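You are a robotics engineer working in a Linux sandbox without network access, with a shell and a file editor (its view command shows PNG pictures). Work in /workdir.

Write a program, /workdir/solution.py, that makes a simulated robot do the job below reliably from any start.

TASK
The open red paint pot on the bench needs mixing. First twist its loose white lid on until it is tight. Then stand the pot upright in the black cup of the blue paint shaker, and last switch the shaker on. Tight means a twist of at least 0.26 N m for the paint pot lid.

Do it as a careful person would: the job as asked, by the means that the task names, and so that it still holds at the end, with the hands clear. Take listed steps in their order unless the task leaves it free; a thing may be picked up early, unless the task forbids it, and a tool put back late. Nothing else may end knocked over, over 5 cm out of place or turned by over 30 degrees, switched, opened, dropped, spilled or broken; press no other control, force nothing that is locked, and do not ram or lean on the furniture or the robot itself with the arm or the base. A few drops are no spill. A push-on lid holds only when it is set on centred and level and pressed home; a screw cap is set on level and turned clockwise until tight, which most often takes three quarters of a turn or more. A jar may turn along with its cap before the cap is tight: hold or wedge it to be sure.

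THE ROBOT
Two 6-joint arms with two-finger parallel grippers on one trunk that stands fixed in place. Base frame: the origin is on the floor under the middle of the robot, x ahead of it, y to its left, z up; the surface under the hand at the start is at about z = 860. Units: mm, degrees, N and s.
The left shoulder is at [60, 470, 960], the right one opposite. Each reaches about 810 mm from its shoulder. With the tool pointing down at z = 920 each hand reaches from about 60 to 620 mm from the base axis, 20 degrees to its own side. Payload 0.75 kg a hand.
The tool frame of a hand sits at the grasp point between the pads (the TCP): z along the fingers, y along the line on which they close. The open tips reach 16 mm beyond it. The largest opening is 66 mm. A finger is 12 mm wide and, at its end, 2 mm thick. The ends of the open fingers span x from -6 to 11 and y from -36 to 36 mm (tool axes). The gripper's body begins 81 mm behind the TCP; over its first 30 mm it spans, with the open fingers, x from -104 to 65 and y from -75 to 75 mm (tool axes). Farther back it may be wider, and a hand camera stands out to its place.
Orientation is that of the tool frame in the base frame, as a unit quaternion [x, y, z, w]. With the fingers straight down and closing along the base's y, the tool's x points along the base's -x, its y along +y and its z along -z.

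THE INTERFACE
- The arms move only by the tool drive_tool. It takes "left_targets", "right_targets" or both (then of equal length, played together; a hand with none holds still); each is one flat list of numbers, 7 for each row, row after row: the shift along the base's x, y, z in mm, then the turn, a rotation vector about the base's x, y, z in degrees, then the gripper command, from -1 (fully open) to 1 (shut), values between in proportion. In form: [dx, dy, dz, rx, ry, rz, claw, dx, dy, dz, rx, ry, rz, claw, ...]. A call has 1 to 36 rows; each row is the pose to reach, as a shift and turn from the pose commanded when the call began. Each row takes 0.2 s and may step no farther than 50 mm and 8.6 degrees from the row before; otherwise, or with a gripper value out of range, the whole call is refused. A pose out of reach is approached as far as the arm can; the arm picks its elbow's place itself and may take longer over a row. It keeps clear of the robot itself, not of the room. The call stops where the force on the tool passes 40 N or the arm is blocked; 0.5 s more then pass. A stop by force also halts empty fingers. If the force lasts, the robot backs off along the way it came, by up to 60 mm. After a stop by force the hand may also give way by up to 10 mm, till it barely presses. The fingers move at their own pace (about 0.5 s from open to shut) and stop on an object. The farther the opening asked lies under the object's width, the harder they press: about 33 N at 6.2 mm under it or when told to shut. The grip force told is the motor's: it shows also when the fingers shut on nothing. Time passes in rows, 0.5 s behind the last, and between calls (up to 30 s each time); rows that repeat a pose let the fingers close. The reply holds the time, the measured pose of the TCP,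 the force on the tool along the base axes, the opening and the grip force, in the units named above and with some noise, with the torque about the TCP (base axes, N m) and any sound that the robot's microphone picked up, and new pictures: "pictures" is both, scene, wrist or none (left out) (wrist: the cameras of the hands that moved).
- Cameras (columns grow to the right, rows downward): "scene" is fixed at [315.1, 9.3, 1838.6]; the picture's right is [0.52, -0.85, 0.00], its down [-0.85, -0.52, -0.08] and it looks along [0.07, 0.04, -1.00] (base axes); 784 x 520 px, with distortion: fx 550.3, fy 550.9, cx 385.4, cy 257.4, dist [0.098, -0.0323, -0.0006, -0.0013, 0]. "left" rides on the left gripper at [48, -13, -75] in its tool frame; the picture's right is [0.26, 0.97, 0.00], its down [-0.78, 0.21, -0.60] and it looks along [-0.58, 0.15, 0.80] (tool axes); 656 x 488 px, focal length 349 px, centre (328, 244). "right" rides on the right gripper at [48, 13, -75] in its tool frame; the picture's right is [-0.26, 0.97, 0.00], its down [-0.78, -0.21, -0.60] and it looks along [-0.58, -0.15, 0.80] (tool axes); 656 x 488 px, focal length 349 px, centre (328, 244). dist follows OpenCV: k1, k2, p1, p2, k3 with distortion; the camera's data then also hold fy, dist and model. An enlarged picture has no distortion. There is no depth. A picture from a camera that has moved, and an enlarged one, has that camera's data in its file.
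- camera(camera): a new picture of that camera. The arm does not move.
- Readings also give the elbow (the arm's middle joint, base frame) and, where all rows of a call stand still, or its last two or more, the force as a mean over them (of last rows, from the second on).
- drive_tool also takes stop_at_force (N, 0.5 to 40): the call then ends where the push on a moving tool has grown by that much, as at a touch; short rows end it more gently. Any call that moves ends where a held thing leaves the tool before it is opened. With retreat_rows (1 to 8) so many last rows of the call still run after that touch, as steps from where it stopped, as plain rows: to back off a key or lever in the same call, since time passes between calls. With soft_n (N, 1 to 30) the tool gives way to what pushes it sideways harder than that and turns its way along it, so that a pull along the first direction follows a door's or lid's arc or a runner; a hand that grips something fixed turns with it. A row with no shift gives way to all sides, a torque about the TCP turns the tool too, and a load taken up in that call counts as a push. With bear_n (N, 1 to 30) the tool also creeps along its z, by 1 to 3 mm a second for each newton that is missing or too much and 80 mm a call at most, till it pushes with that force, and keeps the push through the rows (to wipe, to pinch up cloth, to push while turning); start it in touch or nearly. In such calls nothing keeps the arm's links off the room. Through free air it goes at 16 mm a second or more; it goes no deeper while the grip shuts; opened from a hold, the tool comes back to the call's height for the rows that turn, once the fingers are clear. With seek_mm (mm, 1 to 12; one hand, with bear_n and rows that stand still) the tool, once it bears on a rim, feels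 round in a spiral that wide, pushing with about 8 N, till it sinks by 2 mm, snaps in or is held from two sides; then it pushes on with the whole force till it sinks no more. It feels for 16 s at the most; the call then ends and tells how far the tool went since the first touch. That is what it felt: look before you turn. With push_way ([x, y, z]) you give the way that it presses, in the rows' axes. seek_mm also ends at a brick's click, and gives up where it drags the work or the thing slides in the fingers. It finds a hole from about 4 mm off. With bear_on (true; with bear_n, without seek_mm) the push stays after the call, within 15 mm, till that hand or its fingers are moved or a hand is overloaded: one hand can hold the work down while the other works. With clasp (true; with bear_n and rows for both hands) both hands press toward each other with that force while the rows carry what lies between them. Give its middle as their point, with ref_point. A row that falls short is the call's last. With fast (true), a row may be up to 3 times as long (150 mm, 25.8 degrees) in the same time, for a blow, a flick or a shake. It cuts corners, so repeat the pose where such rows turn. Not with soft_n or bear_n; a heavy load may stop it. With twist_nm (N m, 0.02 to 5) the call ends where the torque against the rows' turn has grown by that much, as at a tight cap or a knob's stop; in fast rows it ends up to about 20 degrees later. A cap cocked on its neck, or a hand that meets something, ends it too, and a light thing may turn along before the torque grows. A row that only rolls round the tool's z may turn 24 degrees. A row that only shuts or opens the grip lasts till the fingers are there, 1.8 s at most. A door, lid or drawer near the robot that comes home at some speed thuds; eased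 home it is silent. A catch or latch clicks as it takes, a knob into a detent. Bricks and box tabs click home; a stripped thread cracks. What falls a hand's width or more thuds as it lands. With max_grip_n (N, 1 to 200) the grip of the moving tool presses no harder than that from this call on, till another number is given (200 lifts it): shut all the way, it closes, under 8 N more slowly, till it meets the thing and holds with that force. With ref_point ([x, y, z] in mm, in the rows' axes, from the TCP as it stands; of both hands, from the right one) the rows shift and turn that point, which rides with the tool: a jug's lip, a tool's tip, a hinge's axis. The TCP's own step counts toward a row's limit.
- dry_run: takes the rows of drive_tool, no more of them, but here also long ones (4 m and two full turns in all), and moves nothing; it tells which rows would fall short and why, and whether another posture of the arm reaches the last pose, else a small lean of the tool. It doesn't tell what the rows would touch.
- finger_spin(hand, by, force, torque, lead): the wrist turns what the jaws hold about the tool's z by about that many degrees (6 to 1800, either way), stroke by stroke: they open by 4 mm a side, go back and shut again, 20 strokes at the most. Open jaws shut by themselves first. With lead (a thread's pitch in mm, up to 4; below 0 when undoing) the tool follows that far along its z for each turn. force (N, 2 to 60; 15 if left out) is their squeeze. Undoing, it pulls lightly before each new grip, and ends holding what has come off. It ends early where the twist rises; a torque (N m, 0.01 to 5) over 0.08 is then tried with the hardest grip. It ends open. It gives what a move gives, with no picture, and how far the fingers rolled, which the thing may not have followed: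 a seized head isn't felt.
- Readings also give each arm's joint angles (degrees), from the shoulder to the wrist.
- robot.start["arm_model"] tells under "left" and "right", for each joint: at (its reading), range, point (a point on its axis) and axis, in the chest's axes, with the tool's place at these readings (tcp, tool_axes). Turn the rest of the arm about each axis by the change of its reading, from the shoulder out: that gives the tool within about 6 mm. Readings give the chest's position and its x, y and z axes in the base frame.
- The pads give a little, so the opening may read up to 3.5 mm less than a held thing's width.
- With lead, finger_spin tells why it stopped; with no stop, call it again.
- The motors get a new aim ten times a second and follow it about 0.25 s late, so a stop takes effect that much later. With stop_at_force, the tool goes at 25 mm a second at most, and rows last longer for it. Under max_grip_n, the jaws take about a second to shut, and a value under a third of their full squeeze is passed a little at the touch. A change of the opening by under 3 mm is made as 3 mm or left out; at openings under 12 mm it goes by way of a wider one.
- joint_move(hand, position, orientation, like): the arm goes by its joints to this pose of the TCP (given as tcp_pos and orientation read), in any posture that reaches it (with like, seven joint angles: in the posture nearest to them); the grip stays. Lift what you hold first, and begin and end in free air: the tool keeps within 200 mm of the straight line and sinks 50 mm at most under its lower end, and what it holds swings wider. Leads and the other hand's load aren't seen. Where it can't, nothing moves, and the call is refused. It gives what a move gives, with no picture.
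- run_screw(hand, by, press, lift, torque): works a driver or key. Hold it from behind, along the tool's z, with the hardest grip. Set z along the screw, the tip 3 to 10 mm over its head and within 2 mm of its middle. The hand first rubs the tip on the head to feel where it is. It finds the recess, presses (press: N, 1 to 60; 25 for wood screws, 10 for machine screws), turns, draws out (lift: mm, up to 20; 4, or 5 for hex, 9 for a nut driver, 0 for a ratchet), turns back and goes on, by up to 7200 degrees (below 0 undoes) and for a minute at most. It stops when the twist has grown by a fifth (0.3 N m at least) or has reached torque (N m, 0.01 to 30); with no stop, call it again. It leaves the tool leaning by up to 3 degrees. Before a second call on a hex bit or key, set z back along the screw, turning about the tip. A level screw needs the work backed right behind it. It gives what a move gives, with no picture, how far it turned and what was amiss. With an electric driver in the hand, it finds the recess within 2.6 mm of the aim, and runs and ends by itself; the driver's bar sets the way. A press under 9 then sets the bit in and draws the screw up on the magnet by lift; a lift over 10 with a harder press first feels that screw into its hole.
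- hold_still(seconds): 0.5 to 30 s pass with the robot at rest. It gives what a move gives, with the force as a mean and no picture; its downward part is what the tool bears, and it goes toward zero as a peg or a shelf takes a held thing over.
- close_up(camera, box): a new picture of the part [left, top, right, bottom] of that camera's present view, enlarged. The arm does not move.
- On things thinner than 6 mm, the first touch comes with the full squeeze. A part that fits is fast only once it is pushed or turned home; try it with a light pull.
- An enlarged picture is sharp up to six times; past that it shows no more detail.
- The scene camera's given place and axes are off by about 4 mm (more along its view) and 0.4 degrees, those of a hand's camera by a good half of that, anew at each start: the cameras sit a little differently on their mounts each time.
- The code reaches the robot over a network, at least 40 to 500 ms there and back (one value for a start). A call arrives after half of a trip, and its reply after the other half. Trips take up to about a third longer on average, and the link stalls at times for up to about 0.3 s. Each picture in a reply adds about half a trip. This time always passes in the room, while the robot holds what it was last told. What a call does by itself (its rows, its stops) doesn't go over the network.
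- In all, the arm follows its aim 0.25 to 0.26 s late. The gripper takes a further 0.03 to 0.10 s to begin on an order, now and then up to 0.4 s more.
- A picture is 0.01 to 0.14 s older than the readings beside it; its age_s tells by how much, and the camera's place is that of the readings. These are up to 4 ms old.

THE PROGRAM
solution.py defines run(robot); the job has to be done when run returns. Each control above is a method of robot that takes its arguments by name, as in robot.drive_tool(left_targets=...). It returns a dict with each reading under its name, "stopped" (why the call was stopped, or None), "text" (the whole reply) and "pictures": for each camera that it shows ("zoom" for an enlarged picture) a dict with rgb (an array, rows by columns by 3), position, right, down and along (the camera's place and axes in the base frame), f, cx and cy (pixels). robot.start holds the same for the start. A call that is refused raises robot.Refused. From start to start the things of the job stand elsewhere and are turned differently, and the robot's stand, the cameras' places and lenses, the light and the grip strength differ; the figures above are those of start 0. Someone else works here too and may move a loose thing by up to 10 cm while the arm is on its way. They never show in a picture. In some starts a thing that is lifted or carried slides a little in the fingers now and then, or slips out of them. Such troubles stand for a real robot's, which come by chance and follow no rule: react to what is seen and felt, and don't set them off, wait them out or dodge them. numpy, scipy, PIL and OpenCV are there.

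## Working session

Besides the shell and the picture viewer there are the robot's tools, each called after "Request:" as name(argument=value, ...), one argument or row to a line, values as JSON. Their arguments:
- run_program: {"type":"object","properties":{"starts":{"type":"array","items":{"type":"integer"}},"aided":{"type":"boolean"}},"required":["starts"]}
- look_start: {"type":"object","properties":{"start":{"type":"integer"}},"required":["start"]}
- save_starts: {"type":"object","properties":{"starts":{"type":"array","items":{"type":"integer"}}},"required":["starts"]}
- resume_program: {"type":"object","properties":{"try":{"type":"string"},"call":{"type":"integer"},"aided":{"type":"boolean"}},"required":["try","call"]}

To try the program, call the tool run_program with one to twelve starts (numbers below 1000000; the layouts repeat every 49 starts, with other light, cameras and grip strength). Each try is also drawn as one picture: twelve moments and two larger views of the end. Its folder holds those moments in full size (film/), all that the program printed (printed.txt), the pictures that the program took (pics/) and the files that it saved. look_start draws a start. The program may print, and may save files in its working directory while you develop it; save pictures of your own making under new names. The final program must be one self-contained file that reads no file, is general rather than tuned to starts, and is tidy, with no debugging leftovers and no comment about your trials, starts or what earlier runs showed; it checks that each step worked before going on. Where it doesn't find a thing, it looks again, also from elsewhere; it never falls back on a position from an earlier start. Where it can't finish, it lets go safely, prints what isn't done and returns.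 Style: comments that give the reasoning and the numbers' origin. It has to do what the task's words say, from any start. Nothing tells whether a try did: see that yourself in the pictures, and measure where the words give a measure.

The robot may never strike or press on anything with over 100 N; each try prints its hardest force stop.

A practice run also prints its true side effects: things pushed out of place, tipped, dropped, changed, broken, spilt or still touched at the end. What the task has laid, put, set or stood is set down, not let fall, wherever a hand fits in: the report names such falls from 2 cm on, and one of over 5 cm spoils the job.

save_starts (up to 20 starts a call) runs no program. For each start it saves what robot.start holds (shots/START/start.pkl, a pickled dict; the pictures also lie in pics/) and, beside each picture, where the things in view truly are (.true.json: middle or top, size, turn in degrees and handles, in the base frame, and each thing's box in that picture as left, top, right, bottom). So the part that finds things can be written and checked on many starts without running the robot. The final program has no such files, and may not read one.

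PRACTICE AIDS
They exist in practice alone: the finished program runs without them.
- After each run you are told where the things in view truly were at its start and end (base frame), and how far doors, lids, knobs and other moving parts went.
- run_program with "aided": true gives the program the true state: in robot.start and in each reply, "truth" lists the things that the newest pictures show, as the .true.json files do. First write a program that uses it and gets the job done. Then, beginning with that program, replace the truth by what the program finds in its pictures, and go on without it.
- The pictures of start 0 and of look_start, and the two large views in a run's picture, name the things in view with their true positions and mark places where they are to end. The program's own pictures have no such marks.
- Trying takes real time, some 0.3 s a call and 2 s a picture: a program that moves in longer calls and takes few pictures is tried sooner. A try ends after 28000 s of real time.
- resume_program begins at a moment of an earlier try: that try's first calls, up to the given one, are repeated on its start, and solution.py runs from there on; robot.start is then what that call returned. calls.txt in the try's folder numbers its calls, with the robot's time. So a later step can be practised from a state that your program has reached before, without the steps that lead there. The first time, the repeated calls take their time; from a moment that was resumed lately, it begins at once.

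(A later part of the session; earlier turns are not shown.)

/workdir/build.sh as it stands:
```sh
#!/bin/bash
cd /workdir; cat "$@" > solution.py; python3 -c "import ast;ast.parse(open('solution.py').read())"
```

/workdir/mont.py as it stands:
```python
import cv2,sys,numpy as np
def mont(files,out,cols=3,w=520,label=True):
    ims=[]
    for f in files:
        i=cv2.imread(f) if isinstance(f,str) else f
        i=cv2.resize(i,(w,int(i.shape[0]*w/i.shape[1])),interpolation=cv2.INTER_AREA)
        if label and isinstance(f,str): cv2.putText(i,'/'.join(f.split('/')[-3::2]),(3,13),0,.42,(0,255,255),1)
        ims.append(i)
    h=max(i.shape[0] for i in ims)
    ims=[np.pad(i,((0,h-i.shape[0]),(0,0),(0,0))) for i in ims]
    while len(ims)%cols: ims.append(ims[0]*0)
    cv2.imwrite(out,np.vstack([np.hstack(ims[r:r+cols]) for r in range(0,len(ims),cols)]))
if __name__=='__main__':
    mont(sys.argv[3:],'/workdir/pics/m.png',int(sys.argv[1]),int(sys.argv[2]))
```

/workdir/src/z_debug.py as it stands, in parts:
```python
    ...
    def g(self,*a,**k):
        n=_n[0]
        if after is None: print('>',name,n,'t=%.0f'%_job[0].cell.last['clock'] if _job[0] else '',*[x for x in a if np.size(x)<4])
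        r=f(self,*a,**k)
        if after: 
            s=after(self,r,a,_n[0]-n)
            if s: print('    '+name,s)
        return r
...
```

```bash
cd /workdir && cut -c1-330 runs/027_start0/printed.txt | sed -n '1,/regrip 109/p'; echo ======; cut -c1-420 runs/027_start3/printed.txt | sed -n '1,/release_body/p' | grep -v "look\|truth \[\]"
```

```text
> survey 0 t=0
> find_shaker 8 t=7
      fit cup_score [606.5  28.5 937. ] d [-0. -0.  0.] 0.98
> find_lid 10 t=13 6.5
        truth [('pot lid', [450.0, 200.0, 866.0], 180.0, 0)]
    look 12 left True at [447.1 194.4 994.5] shift [ 0.5 -5.  -1.6] tilt [ 1.6 -2.4 -1.1] w 46.0
      fit lid_score [449.5 198.4 866.5] d [0.  0.3 0. ] 0.97
> pick 12 t=18 [449.5 198.4 866.5] 0.0
        truth [('pot lid', [450.0, 200.0, 866.0], 180.0, 0)]
    look 14 left True at [449.6 198.4 939.6] shift [ 0.5 -4.6 -2.2] tilt [ 1.7 -2.5 -1.4] w 46.0
      fit lid_score [449.4 198.7 866.5] d [-0.1  0.2  0. ] 0.97
        truth [('pot lid', [450.0, 200.0, 866.0], 180.0, 0)]
    look 16 left True at [448.9 199.7 899.9] shift [ 0.4 -5.2 -2. ] tilt [ 1.5 -2.4 -1.7] w 46.0
      fit lid_score [449.4 198.5 866.5] d [-0.1 -0.2  0. ] 0.95
    settle FAILED miss [ 0.8 -1.3  1.1 -0.2 -0.2 -0.3]
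    grasp w 28.1 F 33
        truth [('pot lid', [451.0, 201.0, 867.0], 180.0, 1)]
    look 24 left True at [448.6 200.  875.9] shift [ 0.6 -4.9 -1.5] tilt [ 1.  -1.9 -2. ] w 28.1
      fit lid_score [450.5 199.2 866.5] d [1.2 0.7 0. ] 0.75
> set_lid_on 25 t=36 [321.3  72.9 904. ] 0.0
        truth [('pot', [321.0, 74.0, 882.0], -69.0, 0), ('pot lid', [321.0, 62.0, 963.0], 144.0, 2)]
    look 27 left True at [319.8  62.9 971.6] shift [ 0.4 -6.3 -1.7] tilt [ 0.6 -2.7 -1.1] w 28.1
      fit lid_score [321.2  60.9 962.1] d [ 0.1 -0.1 -0.1] 0.67
    see_lid seat [-2.2  0.5  9.5] r 14.71
      fit mouth_score [321.1  72.9 904. ] d [-0.2 -0.   0. ] 0.96
        truth [('pot', [321.0, 74.0, 882.0], -69.0, 0), ('pot lid', [322.0, 73.0, 917.0], 143.0, 2)]
    look 30 left True at [320.9  73.6 925.7] shift [ 0.2 -6.2 -1.2] tilt [ 0.6 -2.5 -1.5] w 28.1
      fit lid_score [322.2  71.2 916. ] d [-0.  -0.2 -0.2] 0.54
    see_lid seat [-2.4  0.4  9.8] r 14.71
    centre True n=1 miss [ 0.1 -0.1  0.8]
    lower True n=2 dz -0.5
        truth [('pot', [317.0, 81.0, 939.0], 142.0, 2), ('pot lid', [318.0, 80.0, 963.0], -7.0, 2)]
    look 37 left False at [320.1  76.3 972.3] shift [ 0.2 -6.2 -1.2] tilt [ 0.6 -2.5 -1.5] w 28.1
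      fit lid_score [318.1  77.7 963.2] d [ 0.2 -0.3  0.6] 0.66
    see_lid seat [-2.1  0.5  9.1] r 14.71
      fit mouth_score [315.6  76.1 904. ] d [-5.6  3.2  0. ] 0.32
> to_meeting 37 t=54
        truth [('pot', [342.0, 139.0, 1057.0], -30.0, 1), ('pot lid', [341.0, 139.0, 1081.0], -179.0, 1)]
    look 41 left True at [ 340.3  138.6 1088.9] shift [ 1.7 -6.  -1.7] tilt [ 1.1 -2.5 -0.4] w 28.1
      fit lid_score [ 342.3  137.7 1079. ] d [-0.1 -0.2 -0.8] 0.82
    see_lid seat [-2.1  0.3  9.9] r 14.71
      red 0.31
> hold_body 41 t=61
        truth [('pot', [342.0, 139.0, 1057.0], -30.0, 1), ('pot lid', [342.0, 140.0, 1081.0], -179.0, 1)]
    look 43 right True at [ 330.6   21.2 1041.8] shift [ 9.1 -4.   3.7] tilt [ 0.9 -1.9 -1.3] w 66.0
        truth [('pot', [342.0, 140.0, 1057.0], -30.0, 1), ('pot lid', [342.0, 140.0, 1081.0], -179.0, 1)]
    look 45 right True at [ 335.    79.1 1048.7] shift [ 9.7 -4.9  3.8] tilt [ 0.9 -1.6 -1.1] w 66.0
    settle FAILED miss [ 0.8 -0.6  2.4  0.3 -0.4 -0.1]
> tighten 53 t=78
> regrip 53 t=78 150 [ 0.   0.  10.5]
        truth [('pot', [341.0, 140.0, 1059.0], -30.0, 0), ('pot lid', [341.0, 140.0, 1083.0], -179.0, 0)]
    look 55 left True at [ 340.3  139.5 1091.5] shift [ 1.9 -6.1 -1.9] tilt [ 1.  -2.4 -0.4] w 46.1
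      fit lid_score [ 341.9  138.2 1082.1] d [-0.4 -0.3  0.5] 0.9
    see_lid seat [-2.  -0.1  9.4] r 14.71
        truth [('pot', [341.0, 140.0, 1060.0], -30.0, 0), ('pot lid', [341.0, 140.0, 1084.0], -179.0, 0)]
    look 60 left True at [ 344.   138.1 1099.3] shift [ 1.  -4.3 -2. ] tilt [ 0.7 -2.4 -0.2] w 46.1
      fit lid_score [ 340.9  138.9 1082. ] d [-0.1 -1.  -0. ] 0.78
    see_lid seat [-1.3  2.8 17.3] r 14.71
(147 0.00)(145 0.03)(143 0.02)    grasp w 28.4 F 33
(139 0.03)(135 0.02)(131 0.04)(127 0.02)(115 0.03)(103 0.07)(91 0.10)(79 0.07)(67 0.01)(55 0.10)(43 0.10)(31 0.08)(19 0.09)(7 0.07)(-4 0.09)(-16 0.05)(-28 0.14)(-40 0.06)(-52 0.11)(-64 0.13)(-76 0.10)(-88 0.10)(-100 0.21)(-103 0.21)(-108 0.32)(-111 0.34)(-115 0.35)> regrip 93 t=131 150 [ 0.   0.  10.5]
        truth [('pot', [338.0, 139.0, 1068.0], -33.0, 1), ('pot lid', [338.0, 140.0, 1089.0], -77.0, 1)]
    look 95 left False at [ 338.5  139.4 1097.4] shift [ 1.  -4.3 -2. ] tilt [ 0.7 -2.4 -0.2] w 46.4
      fit lid_score [ 338.9  138.5 1087.5] d [ 0.5 -0.8  0.6] 0.44
    see_lid seat [0.3 0.9 9.9] r 14.71
        truth [('pot', [339.0, 139.0, 1067.0], -33.0, 1), ('pot lid', [339.0, 139.0, 1088.0], -77.0, 1)]
    look 101 left True at [ 339.4  138.9 1116.3] shift [ 0.9 -4.4 -1.8] tilt [ 0.6 -2.4 -0.1] w 46.4
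      fit lid_score [ 338.9  137.9 1086.6] d [ 0.1 -0.4 -1. ] 0.83
    see_lid seat [ 0.9  1.  29.6] r 14.71
(147 0.03)(145 -0.02)(143 -0.03)    grasp w 28.5 F 33
(140 0.32)(137 0.40)> regrip 109 t=152 -140 [2. 0. 7.]
======
> survey 0 t=0
> find_shaker 8 t=6
      fit cup_score [659.3  85.2 937. ] d [0.  0.1 0. ] 0.98
> find_lid 10 t=12 6.5
        truth [('pot lid', [500.0, 250.0, 866.0], 180.0, 0)]
      fit lid_score [501.9 254.8 866.5] d [-0.1 -0.1  0. ] 0.97
> pick 12 t=18 [501.9 254.8 866.5] 0.0
        truth [('pot lid', [500.0, 250.0, 866.0], 180.0, 0)]
      fit lid_score [502.  255.3 866.5] d [0.  0.5 0. ] 0.97
        truth [('pot lid', [500.0, 250.0, 866.0], 180.0, 0)]
      fit lid_score [502.  255.4 866.5] d [-0.  0.  0.] 0.96
    settle FAILED miss [-0.7 -1.5  0.6  0.2  0.1 -0.1]
    grasp w 28.5 F 26
        truth [('pot lid', [501.0, 250.0, 867.0], -180.0, 0)]
      fit lid_score [502.7 255.2 866.5] d [ 0.7 -0.2  0. ] 0.75
> set_lid_on 25 t=37 [414.4 222.6 904. ] 0.0
        truth [('pot', [412.0, 218.0, 882.0], -71.0, 0), ('pot lid', [420.0, 206.0, 961.0], -164.0, 0)]
      fit lid_score [422.  210.7 960.1] d [-0.2  0.1 -0.1] 0.71
    see_lid seat [-0.7 -0.   9.7] r 14.73
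      fit mouth_score [414.4 222.8 904. ] d [0.  0.1 0. ] 0.96
        truth [('pot', [412.0, 218.0, 882.0], -71.0, 0), ('pot lid', [414.0, 217.0, 915.0], -164.0, 1)]
      fit lid_score [416.1 222.1 915. ] d [-0.   0.2  0.1] 0.56
    see_lid seat [-0.5  0.1  9.5] r 14.73
    centre True n=4 miss [-0.1 -0.1  0.3]
    lower False n=5 dz 2.8
        truth [('pot', [410.0, 221.0, 882.0], -69.0, 0), ('pot lid', [412.0, 218.0, 957.0], -162.0, 11)]
      fit lid_score [414.1 222.8 954.6] d [ 0.4 -0.7 -1.1] 0.64
    see_lid seat [-1.4 -0.1 10.6] r 14.73
      fit mouth_score [412.2 225.2 904. ] d [-2.2  2.4  0. ] 0.72
> set_lid_on 46 t=65 [414.4 222.6 904. ] 0.0
        truth [('pot', [410.0, 221.0, 882.0], -69.0, 0), ('pot lid', [420.0, 210.0, 962.0], -162.0, 8)]
      fit lid_score [423.2 214.  959.6] d [ 0.5 -0.6 -0.8] 0.66
    see_lid seat [-2.2 -0.2 11.4] r 14.73
      fit mouth_score [412.  225.5 904. ] d [-2.3  2.9  0. ] 0.96
        truth [('pot', [410.0, 221.0, 882.0], -69.0, 0), ('pot lid', [409.0, 220.0, 920.0], -162.0, 7)]
      fit lid_score [411.1 225.1 919.1] d [-1.4  1.2  2.1] 0.52
    see_lid seat [-0.3 -0.4  9.3] r 14.73
    centre True n=6 miss [ 0.1 -0.2 -3.7]
    lower True n=3 dz 1.0
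        truth [('pot', [410.0, 225.0, 937.0], 137.0, 7), ('pot lid', [407.0, 226.0, 961.0], 47.0, 7)]
      fit lid_score [408.6 230.2 958.3] d [-1.8 -0.3 -1.9] 0.5
    see_lid seat [-1.9  0.5 11.2] r 14.73
      fit mouth_score [409.2 223.  904. ] d [-2.8 -2.5  0. ] 0.24
> to_meeting 64 t=91
        truth [('pot', [334.0, 139.0, 1059.0], -58.0, 8), ('pot lid', [337.0, 137.0, 1083.0], -148.0, 8)]
      fit lid_score [ 340.3  141.8 1079. ] d [ 0.  -0.3 -0.1] 0.79
    see_lid seat [-2.1  0.3 11.3] r 14.73
      red 0.19
> hold_body 68 t=98
        truth [('pot', [334.0, 138.0, 1060.0], -58.0, 8), ('pot lid', [337.0, 137.0, 1084.0], -148.0, 8)]
        truth [('pot', [334.0, 138.0, 1060.0], -58.0, 8), ('pot lid', [337.0, 136.0, 1084.0], -148.0, 8)]
    settle FAILED miss [-0.1 -0.1  1.5  0.1  0.   0. ]
> tighten 80 t=114
> regrip 80 t=114 150 [ 0.   0.  10.5]
        truth [('pot', [338.0, 137.0, 1062.0], -58.0, 4), ('pot lid', [339.0, 136.0, 1086.0], -146.0, 4)]
      fit lid_score [ 342.1  140.9 1083.5] d [1.8 0.3 2. ] 0.93
    see_lid seat [-3.4  1.6  9.3] r 14.73
        truth [('pot', [339.0, 137.0, 1064.0], -58.0, 4), ('pot lid', [340.0, 136.0, 1088.0], -146.0, 4)]
      fit lid_score [ 342.1  140.8 1086.8] d [ 0.6 -1.3  1.9] 0.77
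    see_lid seat [-2.6  1.2 19.2] r 14.73
(149 0.05)(147 0.05)(145 0.04)    grasp w 28.6 F 26
(141 0.05)(137 0.13)(133 0.15)(129 0.14)(117 0.10)(105 0.07)(93 0.10)(81 0.03)(69 0.08)(57 0.12)(45 0.02)(33 0.07)(21 0.10)(9 0.12)(-2 0.11)(-14 0.03)(-26 0.12)(-38 0.10)(-50 0.08)(-62 0.12)(-74 0.07)(-86 0.06)(-98 0.11)(-110 0.29)(-114 0.23)(-118 0.28)(-122 0.33)(-125 0.42)> regrip 122 t=170 150 [ 0.   0.  10.5]
        truth [('pot', [337.0, 137.0, 1071.0], -59.0, 0), ('pot lid', [337.0, 137.0, 1092.0], -46.0, 0)]
      fit lid_score [ 340.4  143.  1090.7] d [-1.3 -0.9  0.5] 0.58
    see_lid seat [-1.3  0.8 10.1] r 14.73
        truth [('pot', [338.0, 137.0, 1070.0], -59.0, 0), ('pot lid', [338.0, 137.0, 1091.0], -46.0, 0)]
      fit lid_score [ 340.2  142.4 1089.2] d [ 0.2 -0.8 -1. ] 0.82
    see_lid seat [-0.6  0.4 24.3] r 14.73
    settle FAILED miss [ 0.5 -0.7  0.4 -0.2 -0.2  0. ]
(149 0.03)(147 -0.00)(145 0.07)    grasp w 28.5 F 26
(142 0.30)(138 0.23)(134 0.30)(130 0.40)> regrip 144 t=199 -140 [2. 0. 7.]
        truth [('pot', [338.0, 137.0, 1069.0], -60.0, 0), ('pot lid', [338.0, 137.0, 1090.0], -48.0, 0)]
      fit lid_score [ 341.2  141.9 1089.5] d [-0.3 -1.   0.9] 0.85
    see_lid seat [1.1 0.1 9.6] r 14.73
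        truth [('pot', [339.0, 136.0, 1070.0], -60.0, 0), ('pot lid', [339.0, 137.0, 1091.0], -48.0, 0)]
      fit lid_score [ 341.4  141.1 1088.9] d [ 1.3 -3.9  1.3] 0.87
    see_lid seat [-7.8 -0.1 15.9] r 14.73
    grasp w 29.2 F 26
> release_body 155 t=216
```

View /workdir/runs/027_start3/film.png

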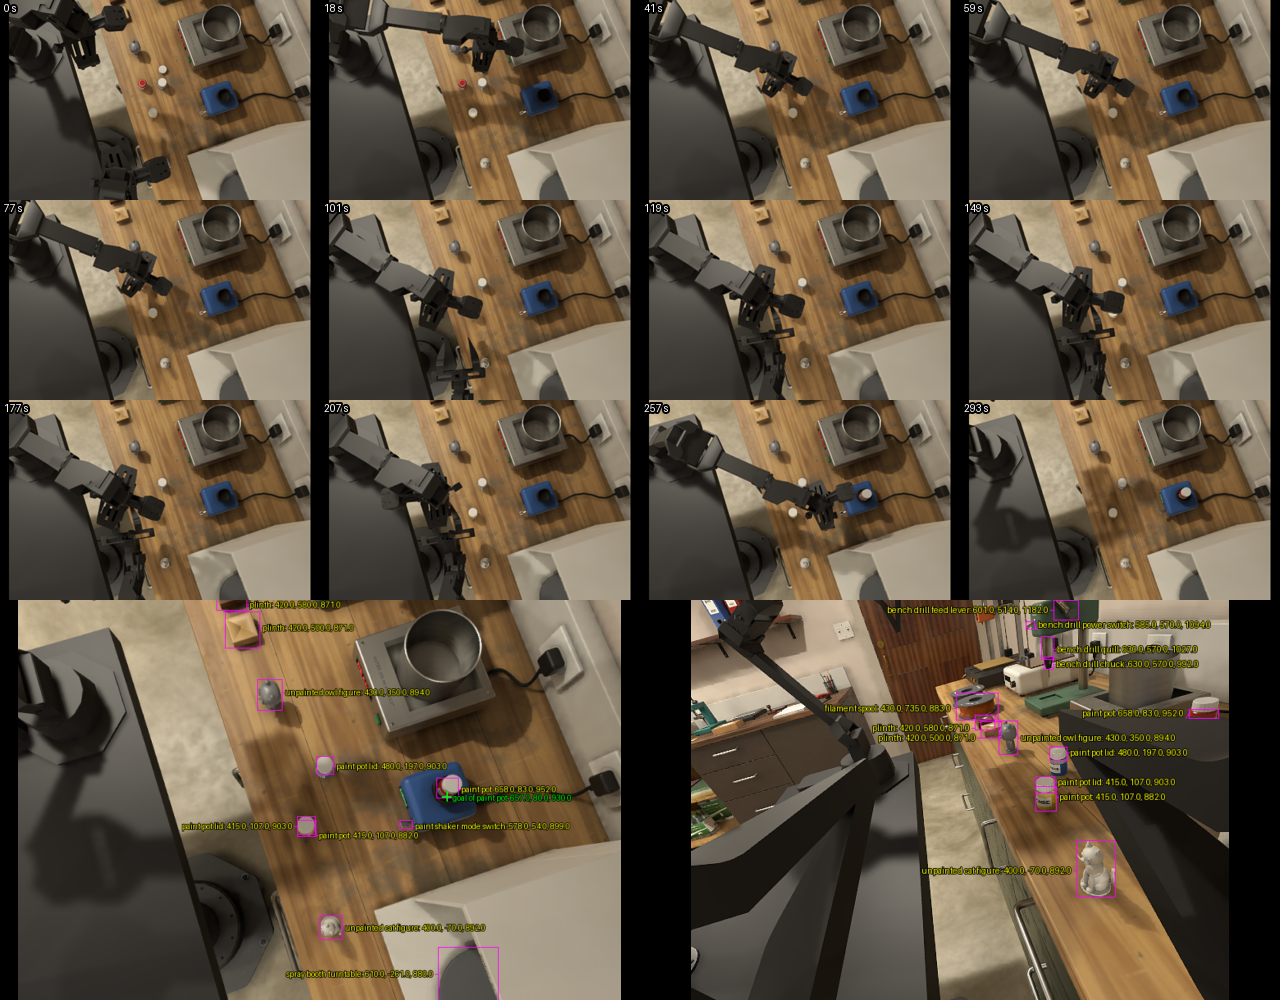

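```bash
cd /workdir && ls runs/027_start3/pics/*left.png | tr '\n' ' '; python3 - <<'E'
import cv2,glob
from mont import mont
f=sorted(glob.glob('runs/027_start3/pics/*left.png')); g=sorted(glob.glob('runs/027_start0/pics/*left.png'))
ims=[cv2.imread(x)[90:390,190:490] for x in f[4:9]+g[4:7]]
mont(ims,'pics/m.png',4,450)
E
```

```text
runs/027_start3/pics/000_left.png runs/027_start3/pics/015_left.png runs/027_start3/pics/017_left.png runs/027_start3/pics/020_left.png runs/027_start3/pics/030_left.png runs/027_start3/pics/033_left.png runs/027_start3/pics/041_left.png runs/027_start3/pics/055_left.png runs/027_start3/pics/059_left.png runs/027_start3/pics/063_left.png runs/027_start3/pics/079_left.png runs/027_start3/pics/084_left.png runs/027_start3/pics/101_left.png runs/027_start3/pics/107_left.png runs/027_start3/pics/150_left.png runs/027_start3/pics/157_left.png runs/027_start3/pics/175_left.png runs/027_start3/pics/181_left.png runs/027_start3/pics/191_left.png runs/027_start3/pics/202_left.png runs/027_start3/pics/205_left.png runs/027_start3/pics/214_left.png runs/027_start3/pics/221_left.png runs/027_start3/pics/226_left.png 
```

View /workdir/pics/m.png

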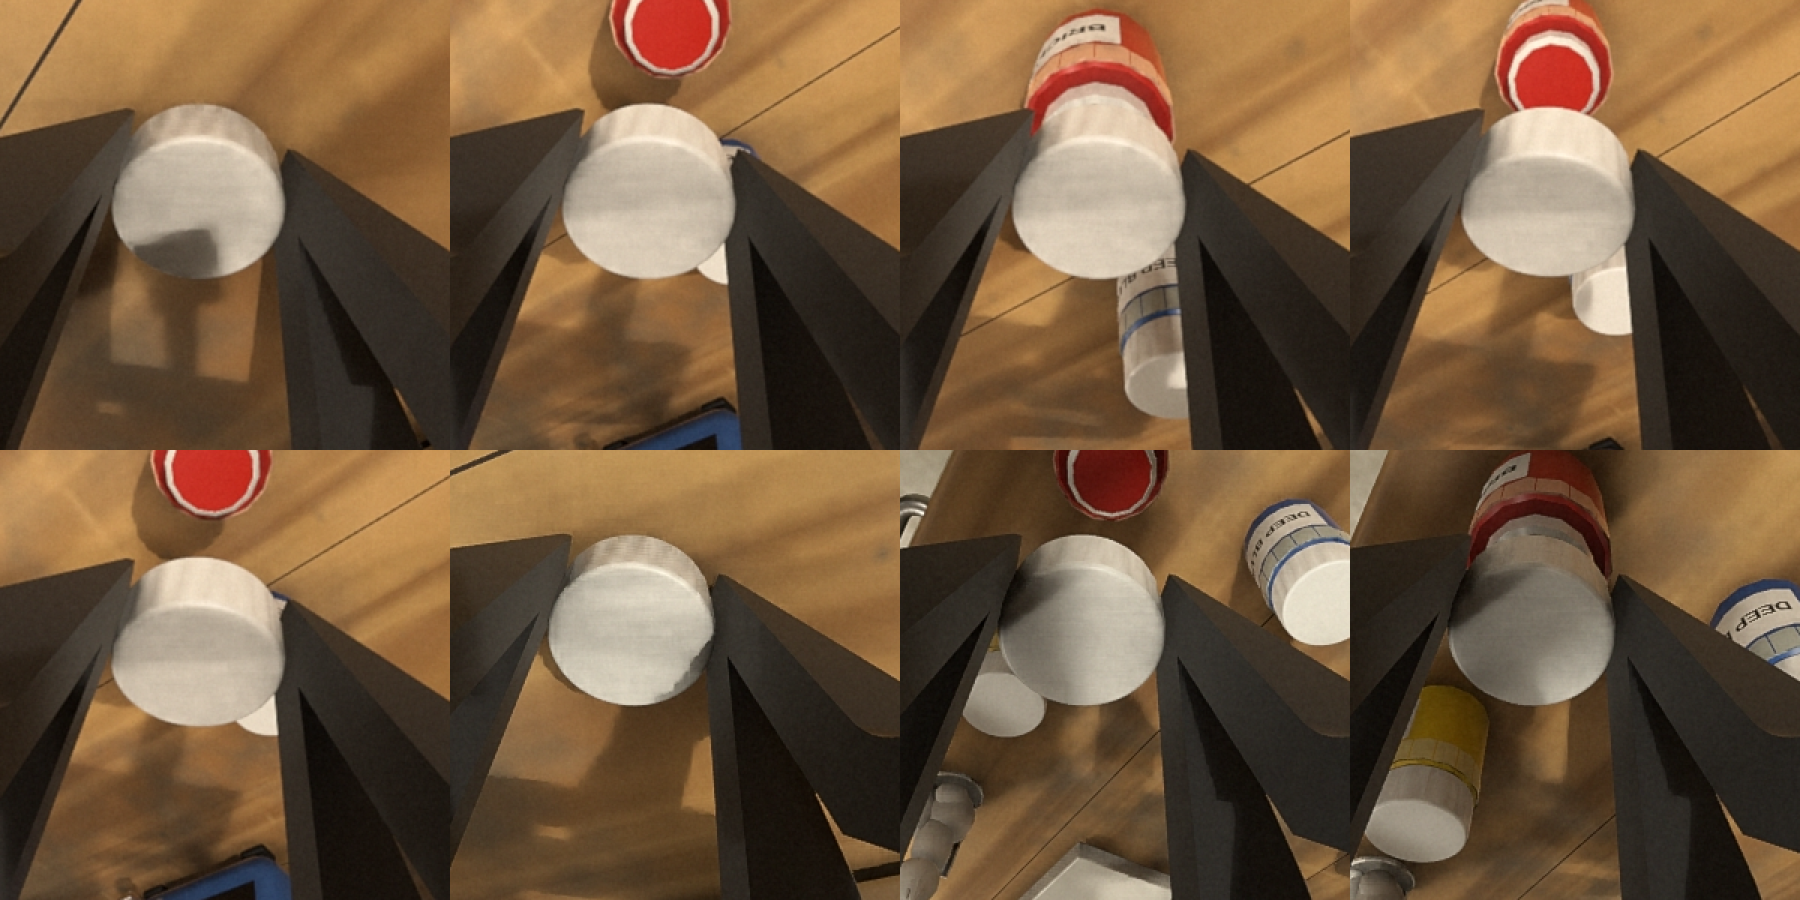

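```bash
cd /workdir && cat b.sh && wc -l src/*.py && cat src/a_head.py src/b_hand.py
```

```text
#!/bin/bash
cd /workdir; ./build.sh src/a_head.py src/b_hand.py src/c_round.py src/d_cell.py src/e_job.py "$@"
  243 src/a_head.py
  259 src/b_hand.py
  114 src/c_round.py
   44 src/d_cell.py
  428 src/e_job.py
   36 src/x_cell.py
    5 src/x_exp.py
   18 src/x_round.py
   55 src/z_debug.py
 1202 total
import cv2
import numpy as np
from scipy.ndimage import map_coordinates
from scipy.optimize import minimize
from scipy.spatial.transform import Rotation

BENCH = 860.0                    # height of the bench top (task sheet)
UP = np.array([0.0, 0.0, 1.0])
WORK_X, WORK_Y = (260, 800), (-260, 520)    # the part of the bench that is searched and mapped
TIP = 16.0                       # the fingertips reach this far past the TCP (task sheet)
OPEN = 66.0                      # largest opening (task sheet)


class Trouble(Exception):
    """A step can't be done or didn't work."""


def turn(rotvec_deg):
    return Rotation.from_rotvec(np.radians(rotvec_deg)).as_matrix()


def turn_of(matrix):
    return np.degrees(Rotation.from_matrix(matrix).as_rotvec())


def unit(v):
    return v / np.linalg.norm(v, axis=-1, keepdims=True)


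def attitude(heading, pitch=90.0, roll=0.0):
    """Tool axes with the fingers pointing toward `heading`, `pitch` degrees under the horizontal.

    At roll 0 the hand's camera is below (or behind) the fingers, at roll 180 above them.
    """
    return turn([0, 0, heading]) @ turn([0, pitch - 90, 0]) @ np.diag([-1.0, 1, -1]) @ turn([0, 0, roll])


def blur(image, sigma):
    return cv2.GaussianBlur(image, (0, 0), sigma)


def pixels(image, uv):
    return map_coordinates(image, [uv[..., 1], uv[..., 0]], order=1, mode="nearest")


def lattice(*axes):
    return np.stack(np.meshgrid(*axes, indexing="ij"), -1)


def climb(score, start, step):
    """The local maximum of `score` near `start`."""
    simplex = start + np.vstack([np.zeros(len(start)), np.eye(len(start)) * step])
    options = dict(initial_simplex=simplex, xatol=0.02, fatol=1e-4)
    return minimize(lambda x: -score(x), start, method="Nelder-Mead", options=options).x


# --------------------------------------------------------------------------------------------
# Pictures
# --------------------------------------------------------------------------------------------

class Picture:
    """One picture with the camera's pose; `axes` has the rows right, down and along."""

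    def __init__(self, data):
        self.rgb = data["rgb"].astype(np.float32)
        self.position = np.array(data["position"], float)
        u, _, vt = np.linalg.svd(np.array([data["right"], data["down"], data["along"]], float))
        self.axes = u @ vt
        self.focal = np.array([data["f"], data.get("fy", data["f"])], float)
        self.centre = np.array([data["cx"], data["cy"]], float)
        self.dist = data.get("dist")
        self.size = np.array(self.rgb.shape[1::-1])
        # Colour is taken as log ratios, which shadow and exposure leave nearly alone.
        logs = np.log(blur(self.rgb, 0.8) + 4)
        self.warm = logs[..., 0] - logs[..., 2]
        self.red = np.clip(logs[..., 0] - logs[..., 1], 0, 1.2)
        self.light = np.log(self.rgb @ np.float32([0.6, 0.4, 0]) + 4)
        # Wood is orange: red over green over blue. What is far greyer than most of it isn't wood.
        orange = (self.warm > 0.3) & (self.red > 0.1) & (self.red < 0.65 * self.warm) & (logs[..., 0] > 3.75)
        self.wood_warmth = float(np.median(self.warm[orange])) if orange.sum() > 500 else 0.9
        self.wood = orange & (self.warm > 0.55 * self.wood_warmth)
        self.inner_wood = cv2.erode(self.wood.astype(np.uint8), np.ones((5, 5)))
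        self.grey = -np.clip(np.abs(self.warm) / self.wood_warmth, 0, 1.1)
        self.blue = np.clip(-self.warm, 0, 0.6)

    def moved(self, shift, rotation):
        other = object.__new__(Picture)
        other.__dict__.update(self.__dict__, position=self.position + shift, axes=self.axes @ rotation.T)
        return other

    def _distort(self, xy):
        k1, k2, p1, p2, k3 = self.dist
        x, y = xy[..., 0], xy[..., 1]
        r = np.minimum(x * x + y * y, 2.0)      # the lens polynomial holds only near the picture
        scale = 1 + r * (k1 + r * (k2 + r * k3))
        return np.stack([x * scale + 2 * p1 * x * y + p2 * (r + 2 * x * x),
                         y * scale + 2 * p2 * x * y + p1 * (r + 2 * y * y)], -1)

    def project(self, points):
        d = (np.asarray(points, float) - self.position) @ self.axes.T
        xy = d[..., :2] / np.maximum(d[..., 2:], 1.0)
        return self.centre + self.focal * (xy if self.dist is None else self._distort(xy))

    def on_level(self, uv, z):
        """Where the rays through pixels `uv` meet the height z."""
        seen = xy = (np.asarray(uv, float) - self.centre) / self.focal
        for _ in range(0 if self.dist is None else 8):
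            xy = xy + seen - self._distort(xy)
        ray = np.concatenate([xy, np.ones_like(xy[..., :1])], -1) @ self.axes
        return self.position + ray * (z - self.position[2]) / ray[..., 2:]

    def shows(self, points, margin=0):
        uv = self.project(points)
        return ((uv >= margin) & (uv <= self.size - 1 - margin)).all(-1)

    def drape(self, image, points, smooth=True):
        """The values of `image` at a grid of points in the room; 0 outside the picture."""
        uv = np.clip(self.project(points), -9, 2000).astype(np.float32)
        return cv2.remap(image, uv[..., 0], uv[..., 1], cv2.INTER_LINEAR if smooth else cv2.INTER_NEAREST)

    def edge_steps(self, image, points, ahead, gap):
        """How much `image` rises across an outline, from `gap` pixels on its right to its left."""
        uv = self.project(points)
        along = unit(self.project(ahead) - uv + 1e-9)
        side = np.stack([along[..., 1], -along[..., 0]], -1) * gap
        return pixels(image, uv + side) - pixels(image, uv - side)


# --------------------------------------------------------------------------------------------
# The wood grain as a ruler
# --------------------------------------------------------------------------------------------

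class BenchMap:
    """A plan of the bench's grain, made by the fixed camera.

    The hands truly lie up to 6 degrees and several mm from their readings. Laying a hand's
    picture over this plan gives that camera's true pose, in the frame of the fixed camera.
    """

    # mm per cell: the two blurs (mm) whose difference keeps the grain and drops the shading
    LEVELS = {3: (3, 12), 2: (2, 7), 1: (1, 4)}
    # What is known of a hand camera's pose beforehand: 6 mm and 3.5 degrees (task sheet).
    PRIOR = np.diag(1 / np.array([6.0] * 3 + [0.06] * 3) ** 2)

    def __init__(self, pictures):
        points = lattice(np.arange(*WORK_X), np.arange(*WORK_Y), [BENCH])[:, :, 0]
        total = np.zeros(points.shape[:2], np.float32)
        weights = total.copy()
        for picture in pictures:
            light, seen, footprint = self._sample(picture, points, 1)
            inside = cv2.distanceTransform(seen.astype(np.uint8), cv2.DIST_L2, 3)
            weight = np.minimum(inside, 20) / footprint.astype(np.float32) ** 4     # sharpest wins
            total += light * weight
            weights += weight
        known = cv2.erode((weights > 0).astype(np.uint8), np.ones((3, 3))) > 0
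        self.levels = {}
        for cell, (fine, wide) in self.LEVELS.items():
            grain = self._grain(total / (weights + 1e-9), weights > 0, fine, wide)
            self.levels[cell] = points[::cell, ::cell], grain[::cell, ::cell], known[::cell, ::cell]

    @staticmethod
    def _sample(picture, points, cell):
        d = points - picture.position
        reach = np.linalg.norm(d, axis=-1)
        facing = np.clip(d @ picture.axes[2] / reach, 0.05, 1)
        footprint = reach ** 2 / np.abs(d[..., 2]) / picture.focal[0] * facing ** 1.5   # mm per pixel
        seen = picture.drape(picture.inner_wood, points, smooth=False) > 0
        shrink = cell / np.median(footprint[seen]) if seen.any() else 1
        light = blur(picture.light, 0.45 * shrink) if shrink > 1.3 else picture.light
        return picture.drape(light, points), seen, footprint

    @staticmethod
    def _grain(light, seen, fine, wide):
        mask = seen.astype(np.float32)

        def mean(image, sigma):
            return blur(image * mask, sigma) / (blur(mask, sigma) + 1e-4)
        band = mean(light, fine) - mean(light, wide)
        return mask * band / np.sqrt(mean(band * band, 1.2 * wide) + 0.008 ** 2)

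    def _view(self, picture, cell, window=np.s_[:, :]):
        light, seen, footprint = self._sample(picture, self.levels[cell][0][window], cell)
        seen &= footprint < max(1.1 * cell, 1.6)
        fine, wide = self.LEVELS[cell]
        return self._grain(light, seen, fine / cell, wide / cell), seen

    def _guesses(self, picture, cells=15):
        """Rough poses, best first, from sliding the view over the plan at several yaws."""
        points, grain, known = self.levels[3]
        found = []
        for yaw in (-6, -3, 0, 3, 6):
            turned = picture.moved(0, turn([0, 0, yaw]))
            view, seen = self._view(turned, 3)
            if seen.sum() < 200:
                continue
            match, overlap = (cv2.matchTemplate(np.pad(np.float32(a), cells), np.float32(b), cv2.TM_CCORR)
                              for a, b in ((grain * known, view), (known, seen)))
            match /= np.sqrt(np.maximum(overlap, 0) + 100)
            slide = 3.0 * (np.array(np.unravel_index(match.argmax(), match.shape)) - cells)
            ray = points[seen].mean(0) - picture.position
            tilt = np.cross(unit(ray), unit(ray + np.append(slide, 0)))
            found.append((match.max(), turned.moved(0, turn(np.degrees(tilt)))))
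        return [guess for _, guess in sorted(found, key=lambda f: -f[0])]

    def _refine(self, picture, prior, cell):
        """Gauss-Newton on the camera's six freedoms: picture, agreement and its spread in mm."""
        rows, columns = np.nonzero(self._view(picture, 3)[1] & self.levels[3][2])
        if len(rows) < 150:
            return picture, 0.0, np.inf
        window = tuple(slice(max(0, 3 * k.min() - 15) // cell, (3 * k.max() + 15) // cell) for k in (rows, columns))
        points, grain, known = (layer[window] for layer in self.levels[cell])
        for _ in range(8):
            view, seen = self._view(picture, cell, window)
            use = known & (cv2.erode(seen.astype(np.uint8), np.ones((3, 3))) > 0)
            if use.sum() < 100:
                return picture, 0.0, np.inf
            # Patches that don't correlate (shadows of the arms, things that stand up) count little.
            both, plan, own = (blur(a * use, 5 / cell + 1)[use] for a in (grain * view, grain ** 2, view ** 2))
            agreement = both / np.sqrt(plan * own + 1e-6)
            miss = (view - grain)[use]
            weight = np.clip(agreement + 0.1, 0.05, 1) ** 3 / (1 + miss ** 2) * cell ** 2 / 30
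            gx, gy = (g[use] for g in np.gradient((grain + view) / 2, cell))
            ray = points[use] - picture.position
            push = np.stack([gx, gy, -(gx * ray[:, 0] + gy * ray[:, 1]) / ray[:, 2]], 1)
            jacobian = np.hstack([push, np.cross(ray, push)])
            normal = (jacobian.T * weight) @ jacobian + self.PRIOR
            off = np.append(picture.position - prior.position, np.radians(turn_of(picture.axes.T @ prior.axes)))
            step = 1.3 * np.linalg.solve(normal, jacobian.T @ (weight * miss) - self.PRIOR @ off)
            picture = picture.moved(step[:3], turn(np.degrees(step[3:])))
            if np.abs(step[:3]).max() < 0.08 * cell and np.abs(step[3:]).max() < 5e-4 * cell:
                break
        return picture, float(agreement.mean()), float(np.sqrt(np.diag(np.linalg.inv(normal))[:3].max()))

    def locate(self, picture, rough):
        """The picture with its true pose, or None if it shows too little grain that fits."""
        starts = self._guesses(picture)[:3] if rough else [picture]
        if not starts:
            return None
        best = max((self._refine(start, picture, 3) for start in starts), key=lambda r: r[1])
        for cell in (2, 1):
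            best = self._refine(best[0], picture, cell)
        # A right fit agrees by 0.5 or more and a chance fit by about 0.25.
        return best[0] if best[1] > 0.42 and best[2] < 2.5 else None


# --------------------------------------------------------------------------------------------
# The hands
# --------------------------------------------------------------------------------------------

class Arm:
    """Kinematics from robot.start["arm_model"]; the third of its seven joints is fixed."""

    def __init__(self, model, chest, chest_axes):
        frame = np.array(chest_axes, float).T
        self.zero = np.array(model["at"], float)
        self.limits = np.array(model["range"], float)
        self.points = chest + np.array(model["point"]) @ frame.T
        self.axes = np.array(model["axis"]) @ frame.T
        self.tcp = chest + frame @ model["tcp"]
        self.tool = frame @ Rotation.from_matrix(np.array(model["tool_axes"]).T).as_matrix()
        self.shoulder = self.points[1]

    def forward(self, joints):
        """TCP, tool axes, and the tool's motion (mm and degrees) per degree of each joint."""
        rotation, shift, points, axes = np.eye(3), np.zeros(3), [], []
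        for point, axis, angle in zip(self.points, self.axes, joints - self.zero):
            points.append(rotation @ point + shift)
            axes.append(rotation @ axis)
            rotation = rotation @ turn(axis * angle)
            shift = points[-1] - rotation @ point
        tcp = rotation @ self.tcp + shift
        jacobian = np.hstack([np.radians(np.cross(axes, tcp - points)), axes]).T
        return tcp, rotation @ self.tool, jacobian

    def inverse(self, position, axes, joints):
        """The joints, near the given ones, that come closest to a pose, and the miss in mm."""
        scale = np.array([1, 1, 1, 3.5, 3.5, 3.5])      # mm per degree at 200 mm, the hand's length
        for _ in range(60):
            tcp, tool, jacobian = self.forward(joints)
            miss = scale * np.append(position - tcp, turn_of(axes @ tool.T))
            if np.linalg.norm(miss) < 0.05:
                break
            jacobian = jacobian * scale[:, None]
            step = np.linalg.solve(jacobian.T @ jacobian + 0.02 * np.eye(7), jacobian.T @ miss)
            joints = np.clip(joints + step / max(1, np.abs(step).max() / 12), *self.limits.T)
        return joints, np.linalg.norm(miss)

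    def heading(self, position):
        d = position[:2] - self.shoulder[:2]
        return np.degrees(np.arctan2(d[1], d[0]))

    def distance(self, position):
        return np.linalg.norm(position[:2] - self.shoulder[:2])


def finger_outline(width):
    """Points on the outline of both fingertips in the tool frame, each with one a bit farther on.

    A tip's end spans x from -1 to 9.5 mm; the two edges that run back from it were triangulated.
    """
    points, ahead = [], []
    for side in (-1, 1):
        near, far = np.array([[9.5, side * width / 2, TIP], [-1.0, side * width / 2, TIP]])
        corners = [near + [2.1, side * 9.6, -15], near, far, far + [-5.3, side * 1.3, -15]][::-side]
        for a, b in zip(corners, corners[1:]):
            share = np.linspace(0.15, 0.85, 8)[:, None]
            points.append(a + (b - a) * share)
            ahead.append(a + (b - a) * (share + 0.05))
    return np.vstack(points), np.vstack(ahead)


class Hand:
    """One arm, commanded by the true pose of its tool as far as that is known."""

    # Degrees by which each joint trails its command through friction; set a little low, so that
    # making up for it never overshoots.
    SLACK = np.array([0.10, 0.70, 0.0, 0.33, 0.08, 0.10, 0.15])

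    def __init__(self, cell, side):
        start = cell.robot.start
        self.cell, self.side = cell, side
        self.arm = Arm(start["arm_model"][side], np.array(start["chest position"]), start["chest axes"])
        self.opening = OPEN                  # the opening that is asked for
        self.shift = np.zeros(3)             # true minus read position
        self.tilt = np.eye(3)                # turn from the read to the true axes
        self.located = False
        # The commanded axes. A hand that reads within its sag of upright was told to be upright.
        self.aim = self.read_pose[1]
        if np.linalg.norm(turn_of(self.aim @ attitude(0).T)) < 2:
            self.aim = attitude(0)
        self.mount = None                    # the camera's true place in the tool frame

    def reading(self, name):
        return np.array(self.cell.last[f"{self.side}_{name}"], float)

    @property
    def read_pose(self):
        return self.reading("tcp_pos"), Rotation.from_quat(self.reading("orientation")).as_matrix()

    @property
    def position(self):
        return self.read_pose[0] + self.shift

    @property
    def axes(self):
        return self.tilt @ self.read_pose[1]

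    @property
    def joints(self):
        return self.reading("joint angles")

    @property
    def width(self):
        return float(self.reading("width"))

    @property
    def holding(self):
        return self.opening == 0 and self.width > 20

    @property
    def twist(self):
        """The torque, in N m, against a clockwise roll."""
        return float(-self.reading("wrist_torque") @ self.axes[:, 2])

    def solve(self, position, axes, joints=None):
        return self.arm.inverse(position - self.shift, self.tilt.T @ axes, self.joints if joints is None else joints)

    # ---- seeing

    def find_mount(self, picture):
        """Finds where the camera sits on its mount, from the dark fingertips in its picture."""
        tcp, axes = self.read_pose
        points, ahead = (p @ axes.T + tcp for p in finger_outline(self.width))

        def score(offset, image, gap):
            offset = (offset @ axes.T)[..., None, :]
            return np.tanh(1.5 * picture.edge_steps(image, points - offset, ahead - offset, gap)).mean(-1)
        logs = np.log(picture.rgb[..., 0] + 10)
        fine = np.arange(-9, 9.1, 0.75)      # the mount is off by some 2 mm, more along its view
        offsets = lattice(fine, fine, fine[::2]).reshape(-1, 3)
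        offset = offsets[score(offsets, blur(logs, 1.5), 2.5).argmax()]
        sharp = blur(picture.rgb[..., 0], 0.9) / 100
        offset = climb(lambda x: score(x, sharp, 0.8), offset, 0.7)
        self.mount = axes.T @ (picture.position - tcp) + offset
        return score(offset, logs, 2.5)

    def look(self):
        """A picture with the camera's true pose. Where it shows the bench, the hand learns from it."""
        picture = Picture(self.cell.call("camera", camera=self.side)["pictures"][self.side])
        picture = picture.moved(self.position + self.axes @ self.mount - picture.position, self.tilt)
        fitted = self.cell.map.locate(picture, rough=False) if self.located else None
        fitted = fitted or self.cell.map.locate(picture, rough=True)
        self.fresh = fitted is not None
        if fitted is None:
            return picture
        self.located = True
        self.tilt = fitted.axes.T @ picture.axes @ self.tilt
        self.shift = fitted.position - self.axes @ self.mount - self.read_pose[0]
        return fitted

    # ---- moving

    def drive(self, steps, **options):
        """Plays rows of shifts and turns with the present opening."""
        claw = 1 - 2 * self.opening / OPEN
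        rows = [float(value) for step in steps for value in (*step, claw)]
        stopped = self.cell.call("drive_tool", pictures="none", **{f"{self.side}_targets": rows}, **options)["stopped"]
        self.aim = turn(steps[-1][3:]) @ self.aim
        # Rows that stop or fall short leave the command where the hand is; sag alone is under 5 degrees.
        if stopped or np.linalg.norm(turn_of(self.aim @ self.read_pose[1].T)) > 5:
            self.aim = self.read_pose[1]
        if stopped:
            raise Trouble(stopped)

    def _slack(self, joints, change):
        return self.arm.forward(joints)[2] @ (self.SLACK * np.sign(change) * (np.abs(change) > 0.04))

    def move(self, position, axes=None, speed=35.0):
        """One straight move, `speed` mm a row.

        The rows lead each joint by its slack and give that back at the end, so that the joints
        are left unstrained and don't creep on.
        """
        axes = self.axes if axes is None else axes
        way = self.miss(position, axes)
        count = int(np.clip(np.ceil(max(np.linalg.norm(way[:3]) / speed, np.linalg.norm(way[3:]) / 7)), 1, 33))
        # The slack that counts is that of each joint's last way of turning.
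        joints = self.arm.inverse(*self.read_pose, self.joints)[0]
        for share in np.linspace(0, 1 - 1 / count, 1 + count // 3 + (count > 1))[1:]:
            joints = self.solve(self.position + share * way[:3], turn(share * way[3:]) @ self.axes, joints)[0]
        end = self.solve(position, axes, joints)[0]
        slack = self._slack(end, end - joints)
        # The tool sags from its command about the base's axes, whichever way it is turned.
        swing = self.aim @ self.axes.T @ way[3:]
        shares = np.append(np.arange(1, count + 1) / count, [1, 1, 1])
        leads = np.append(np.minimum(1, 3 * shares[:-1]), 0)
        self.drive([np.append(share * way[:3] + lead * slack[:3],
                              turn_of(turn(lead * slack[3:]) @ turn(share * swing)))
                    for share, lead in zip(shares, leads)])

    def centre(self, position, across):
        """Corrects the last millimetre sideways with the wrist, which sticks and slips least."""
        for _ in range(12):
            miss = (position - self.position)[:2]
            if np.linalg.norm(miss) < across:
                return True
            jacobian = self.arm.forward(self.joints)[2]
            change = np.zeros(7)
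            change[4:6] = np.linalg.solve(jacobian[:2, 4:6], miss)
            step, slack = jacobian @ change, self._slack(self.joints, change)
            self.drive([(step + slack) * share for share in (0.4, 0.7, 1, 1)] + [step])
        return False

    def above(self, target, axes, height):
        """The place and axes, `height` mm over the given ones, from which `lower` leads to them."""
        hinge = unit(np.cross(target - self.arm.shoulder, UP))
        back = turn(hinge * np.degrees(height / self.arm.distance(target)))
        return self.arm.shoulder + back @ (target - self.arm.shoulder), back @ axes

    def lower(self, z, within):
        """Sinks to the height z by the shoulder alone; tells whether it got there.

        The shoulder is about as high as the work, so the tool goes straight down and no other
        joint can slip sideways. Each degree past the slack presses with about 5 N.
        """
        swing = self.arm.forward(self.joints)[2][:, 1]
        angle = (z - self.position[2]) / swing[2] + self.SLACK[1]
        for rows in (6, 2, 2, 2, 2):
            self.drive([swing * angle * share for share in np.append(np.arange(1, rows + 1) / rows, 1)])
            if self.position[2] < z + within:
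                return True
            angle = 0.25
        return False

    def roll(self, angle, step=20.0, rest=1):
        """Turns the last joint alone, clockwise as seen from the wrist."""
        parts = int(np.ceil(abs(angle) / 170))          # a row's turn can't pass half a turn
        for _ in range(parts):
            count = int(np.ceil(abs(angle) / parts / step))
            shares = np.append(np.arange(1, count + 1) / count, np.ones(rest))
            self.drive([np.append(np.zeros(3), share * angle / parts * self.aim[:, 2]) for share in shares])

    def wind(self, reading):
        """Rolls till the last joint has this reading; it falls in a clockwise turn."""
        self.roll(self.joints[6] - reading)

    def miss(self, position, axes):
        return np.append(position - self.position, turn_of(axes @ self.axes.T))

    def settle(self, position, axes=None, across=0.8, height=1.2, tries=6, speed=35.0):
        """Moves, and corrects till the readings are within `across` and `height` mm of the aim."""
        axes = self.axes if axes is None else axes
        for _ in range(tries):
            miss = self.miss(position, axes)
            if np.hypot(*miss[:2]) < across and abs(miss[2]) < height and np.linalg.norm(miss[3:]) < 1:
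                return True
            self.move(position, axes, speed)
        return False

    def grip(self, opening, **options):
        self.opening = opening
        self.drive([np.zeros(6)] * 2, **options)
```

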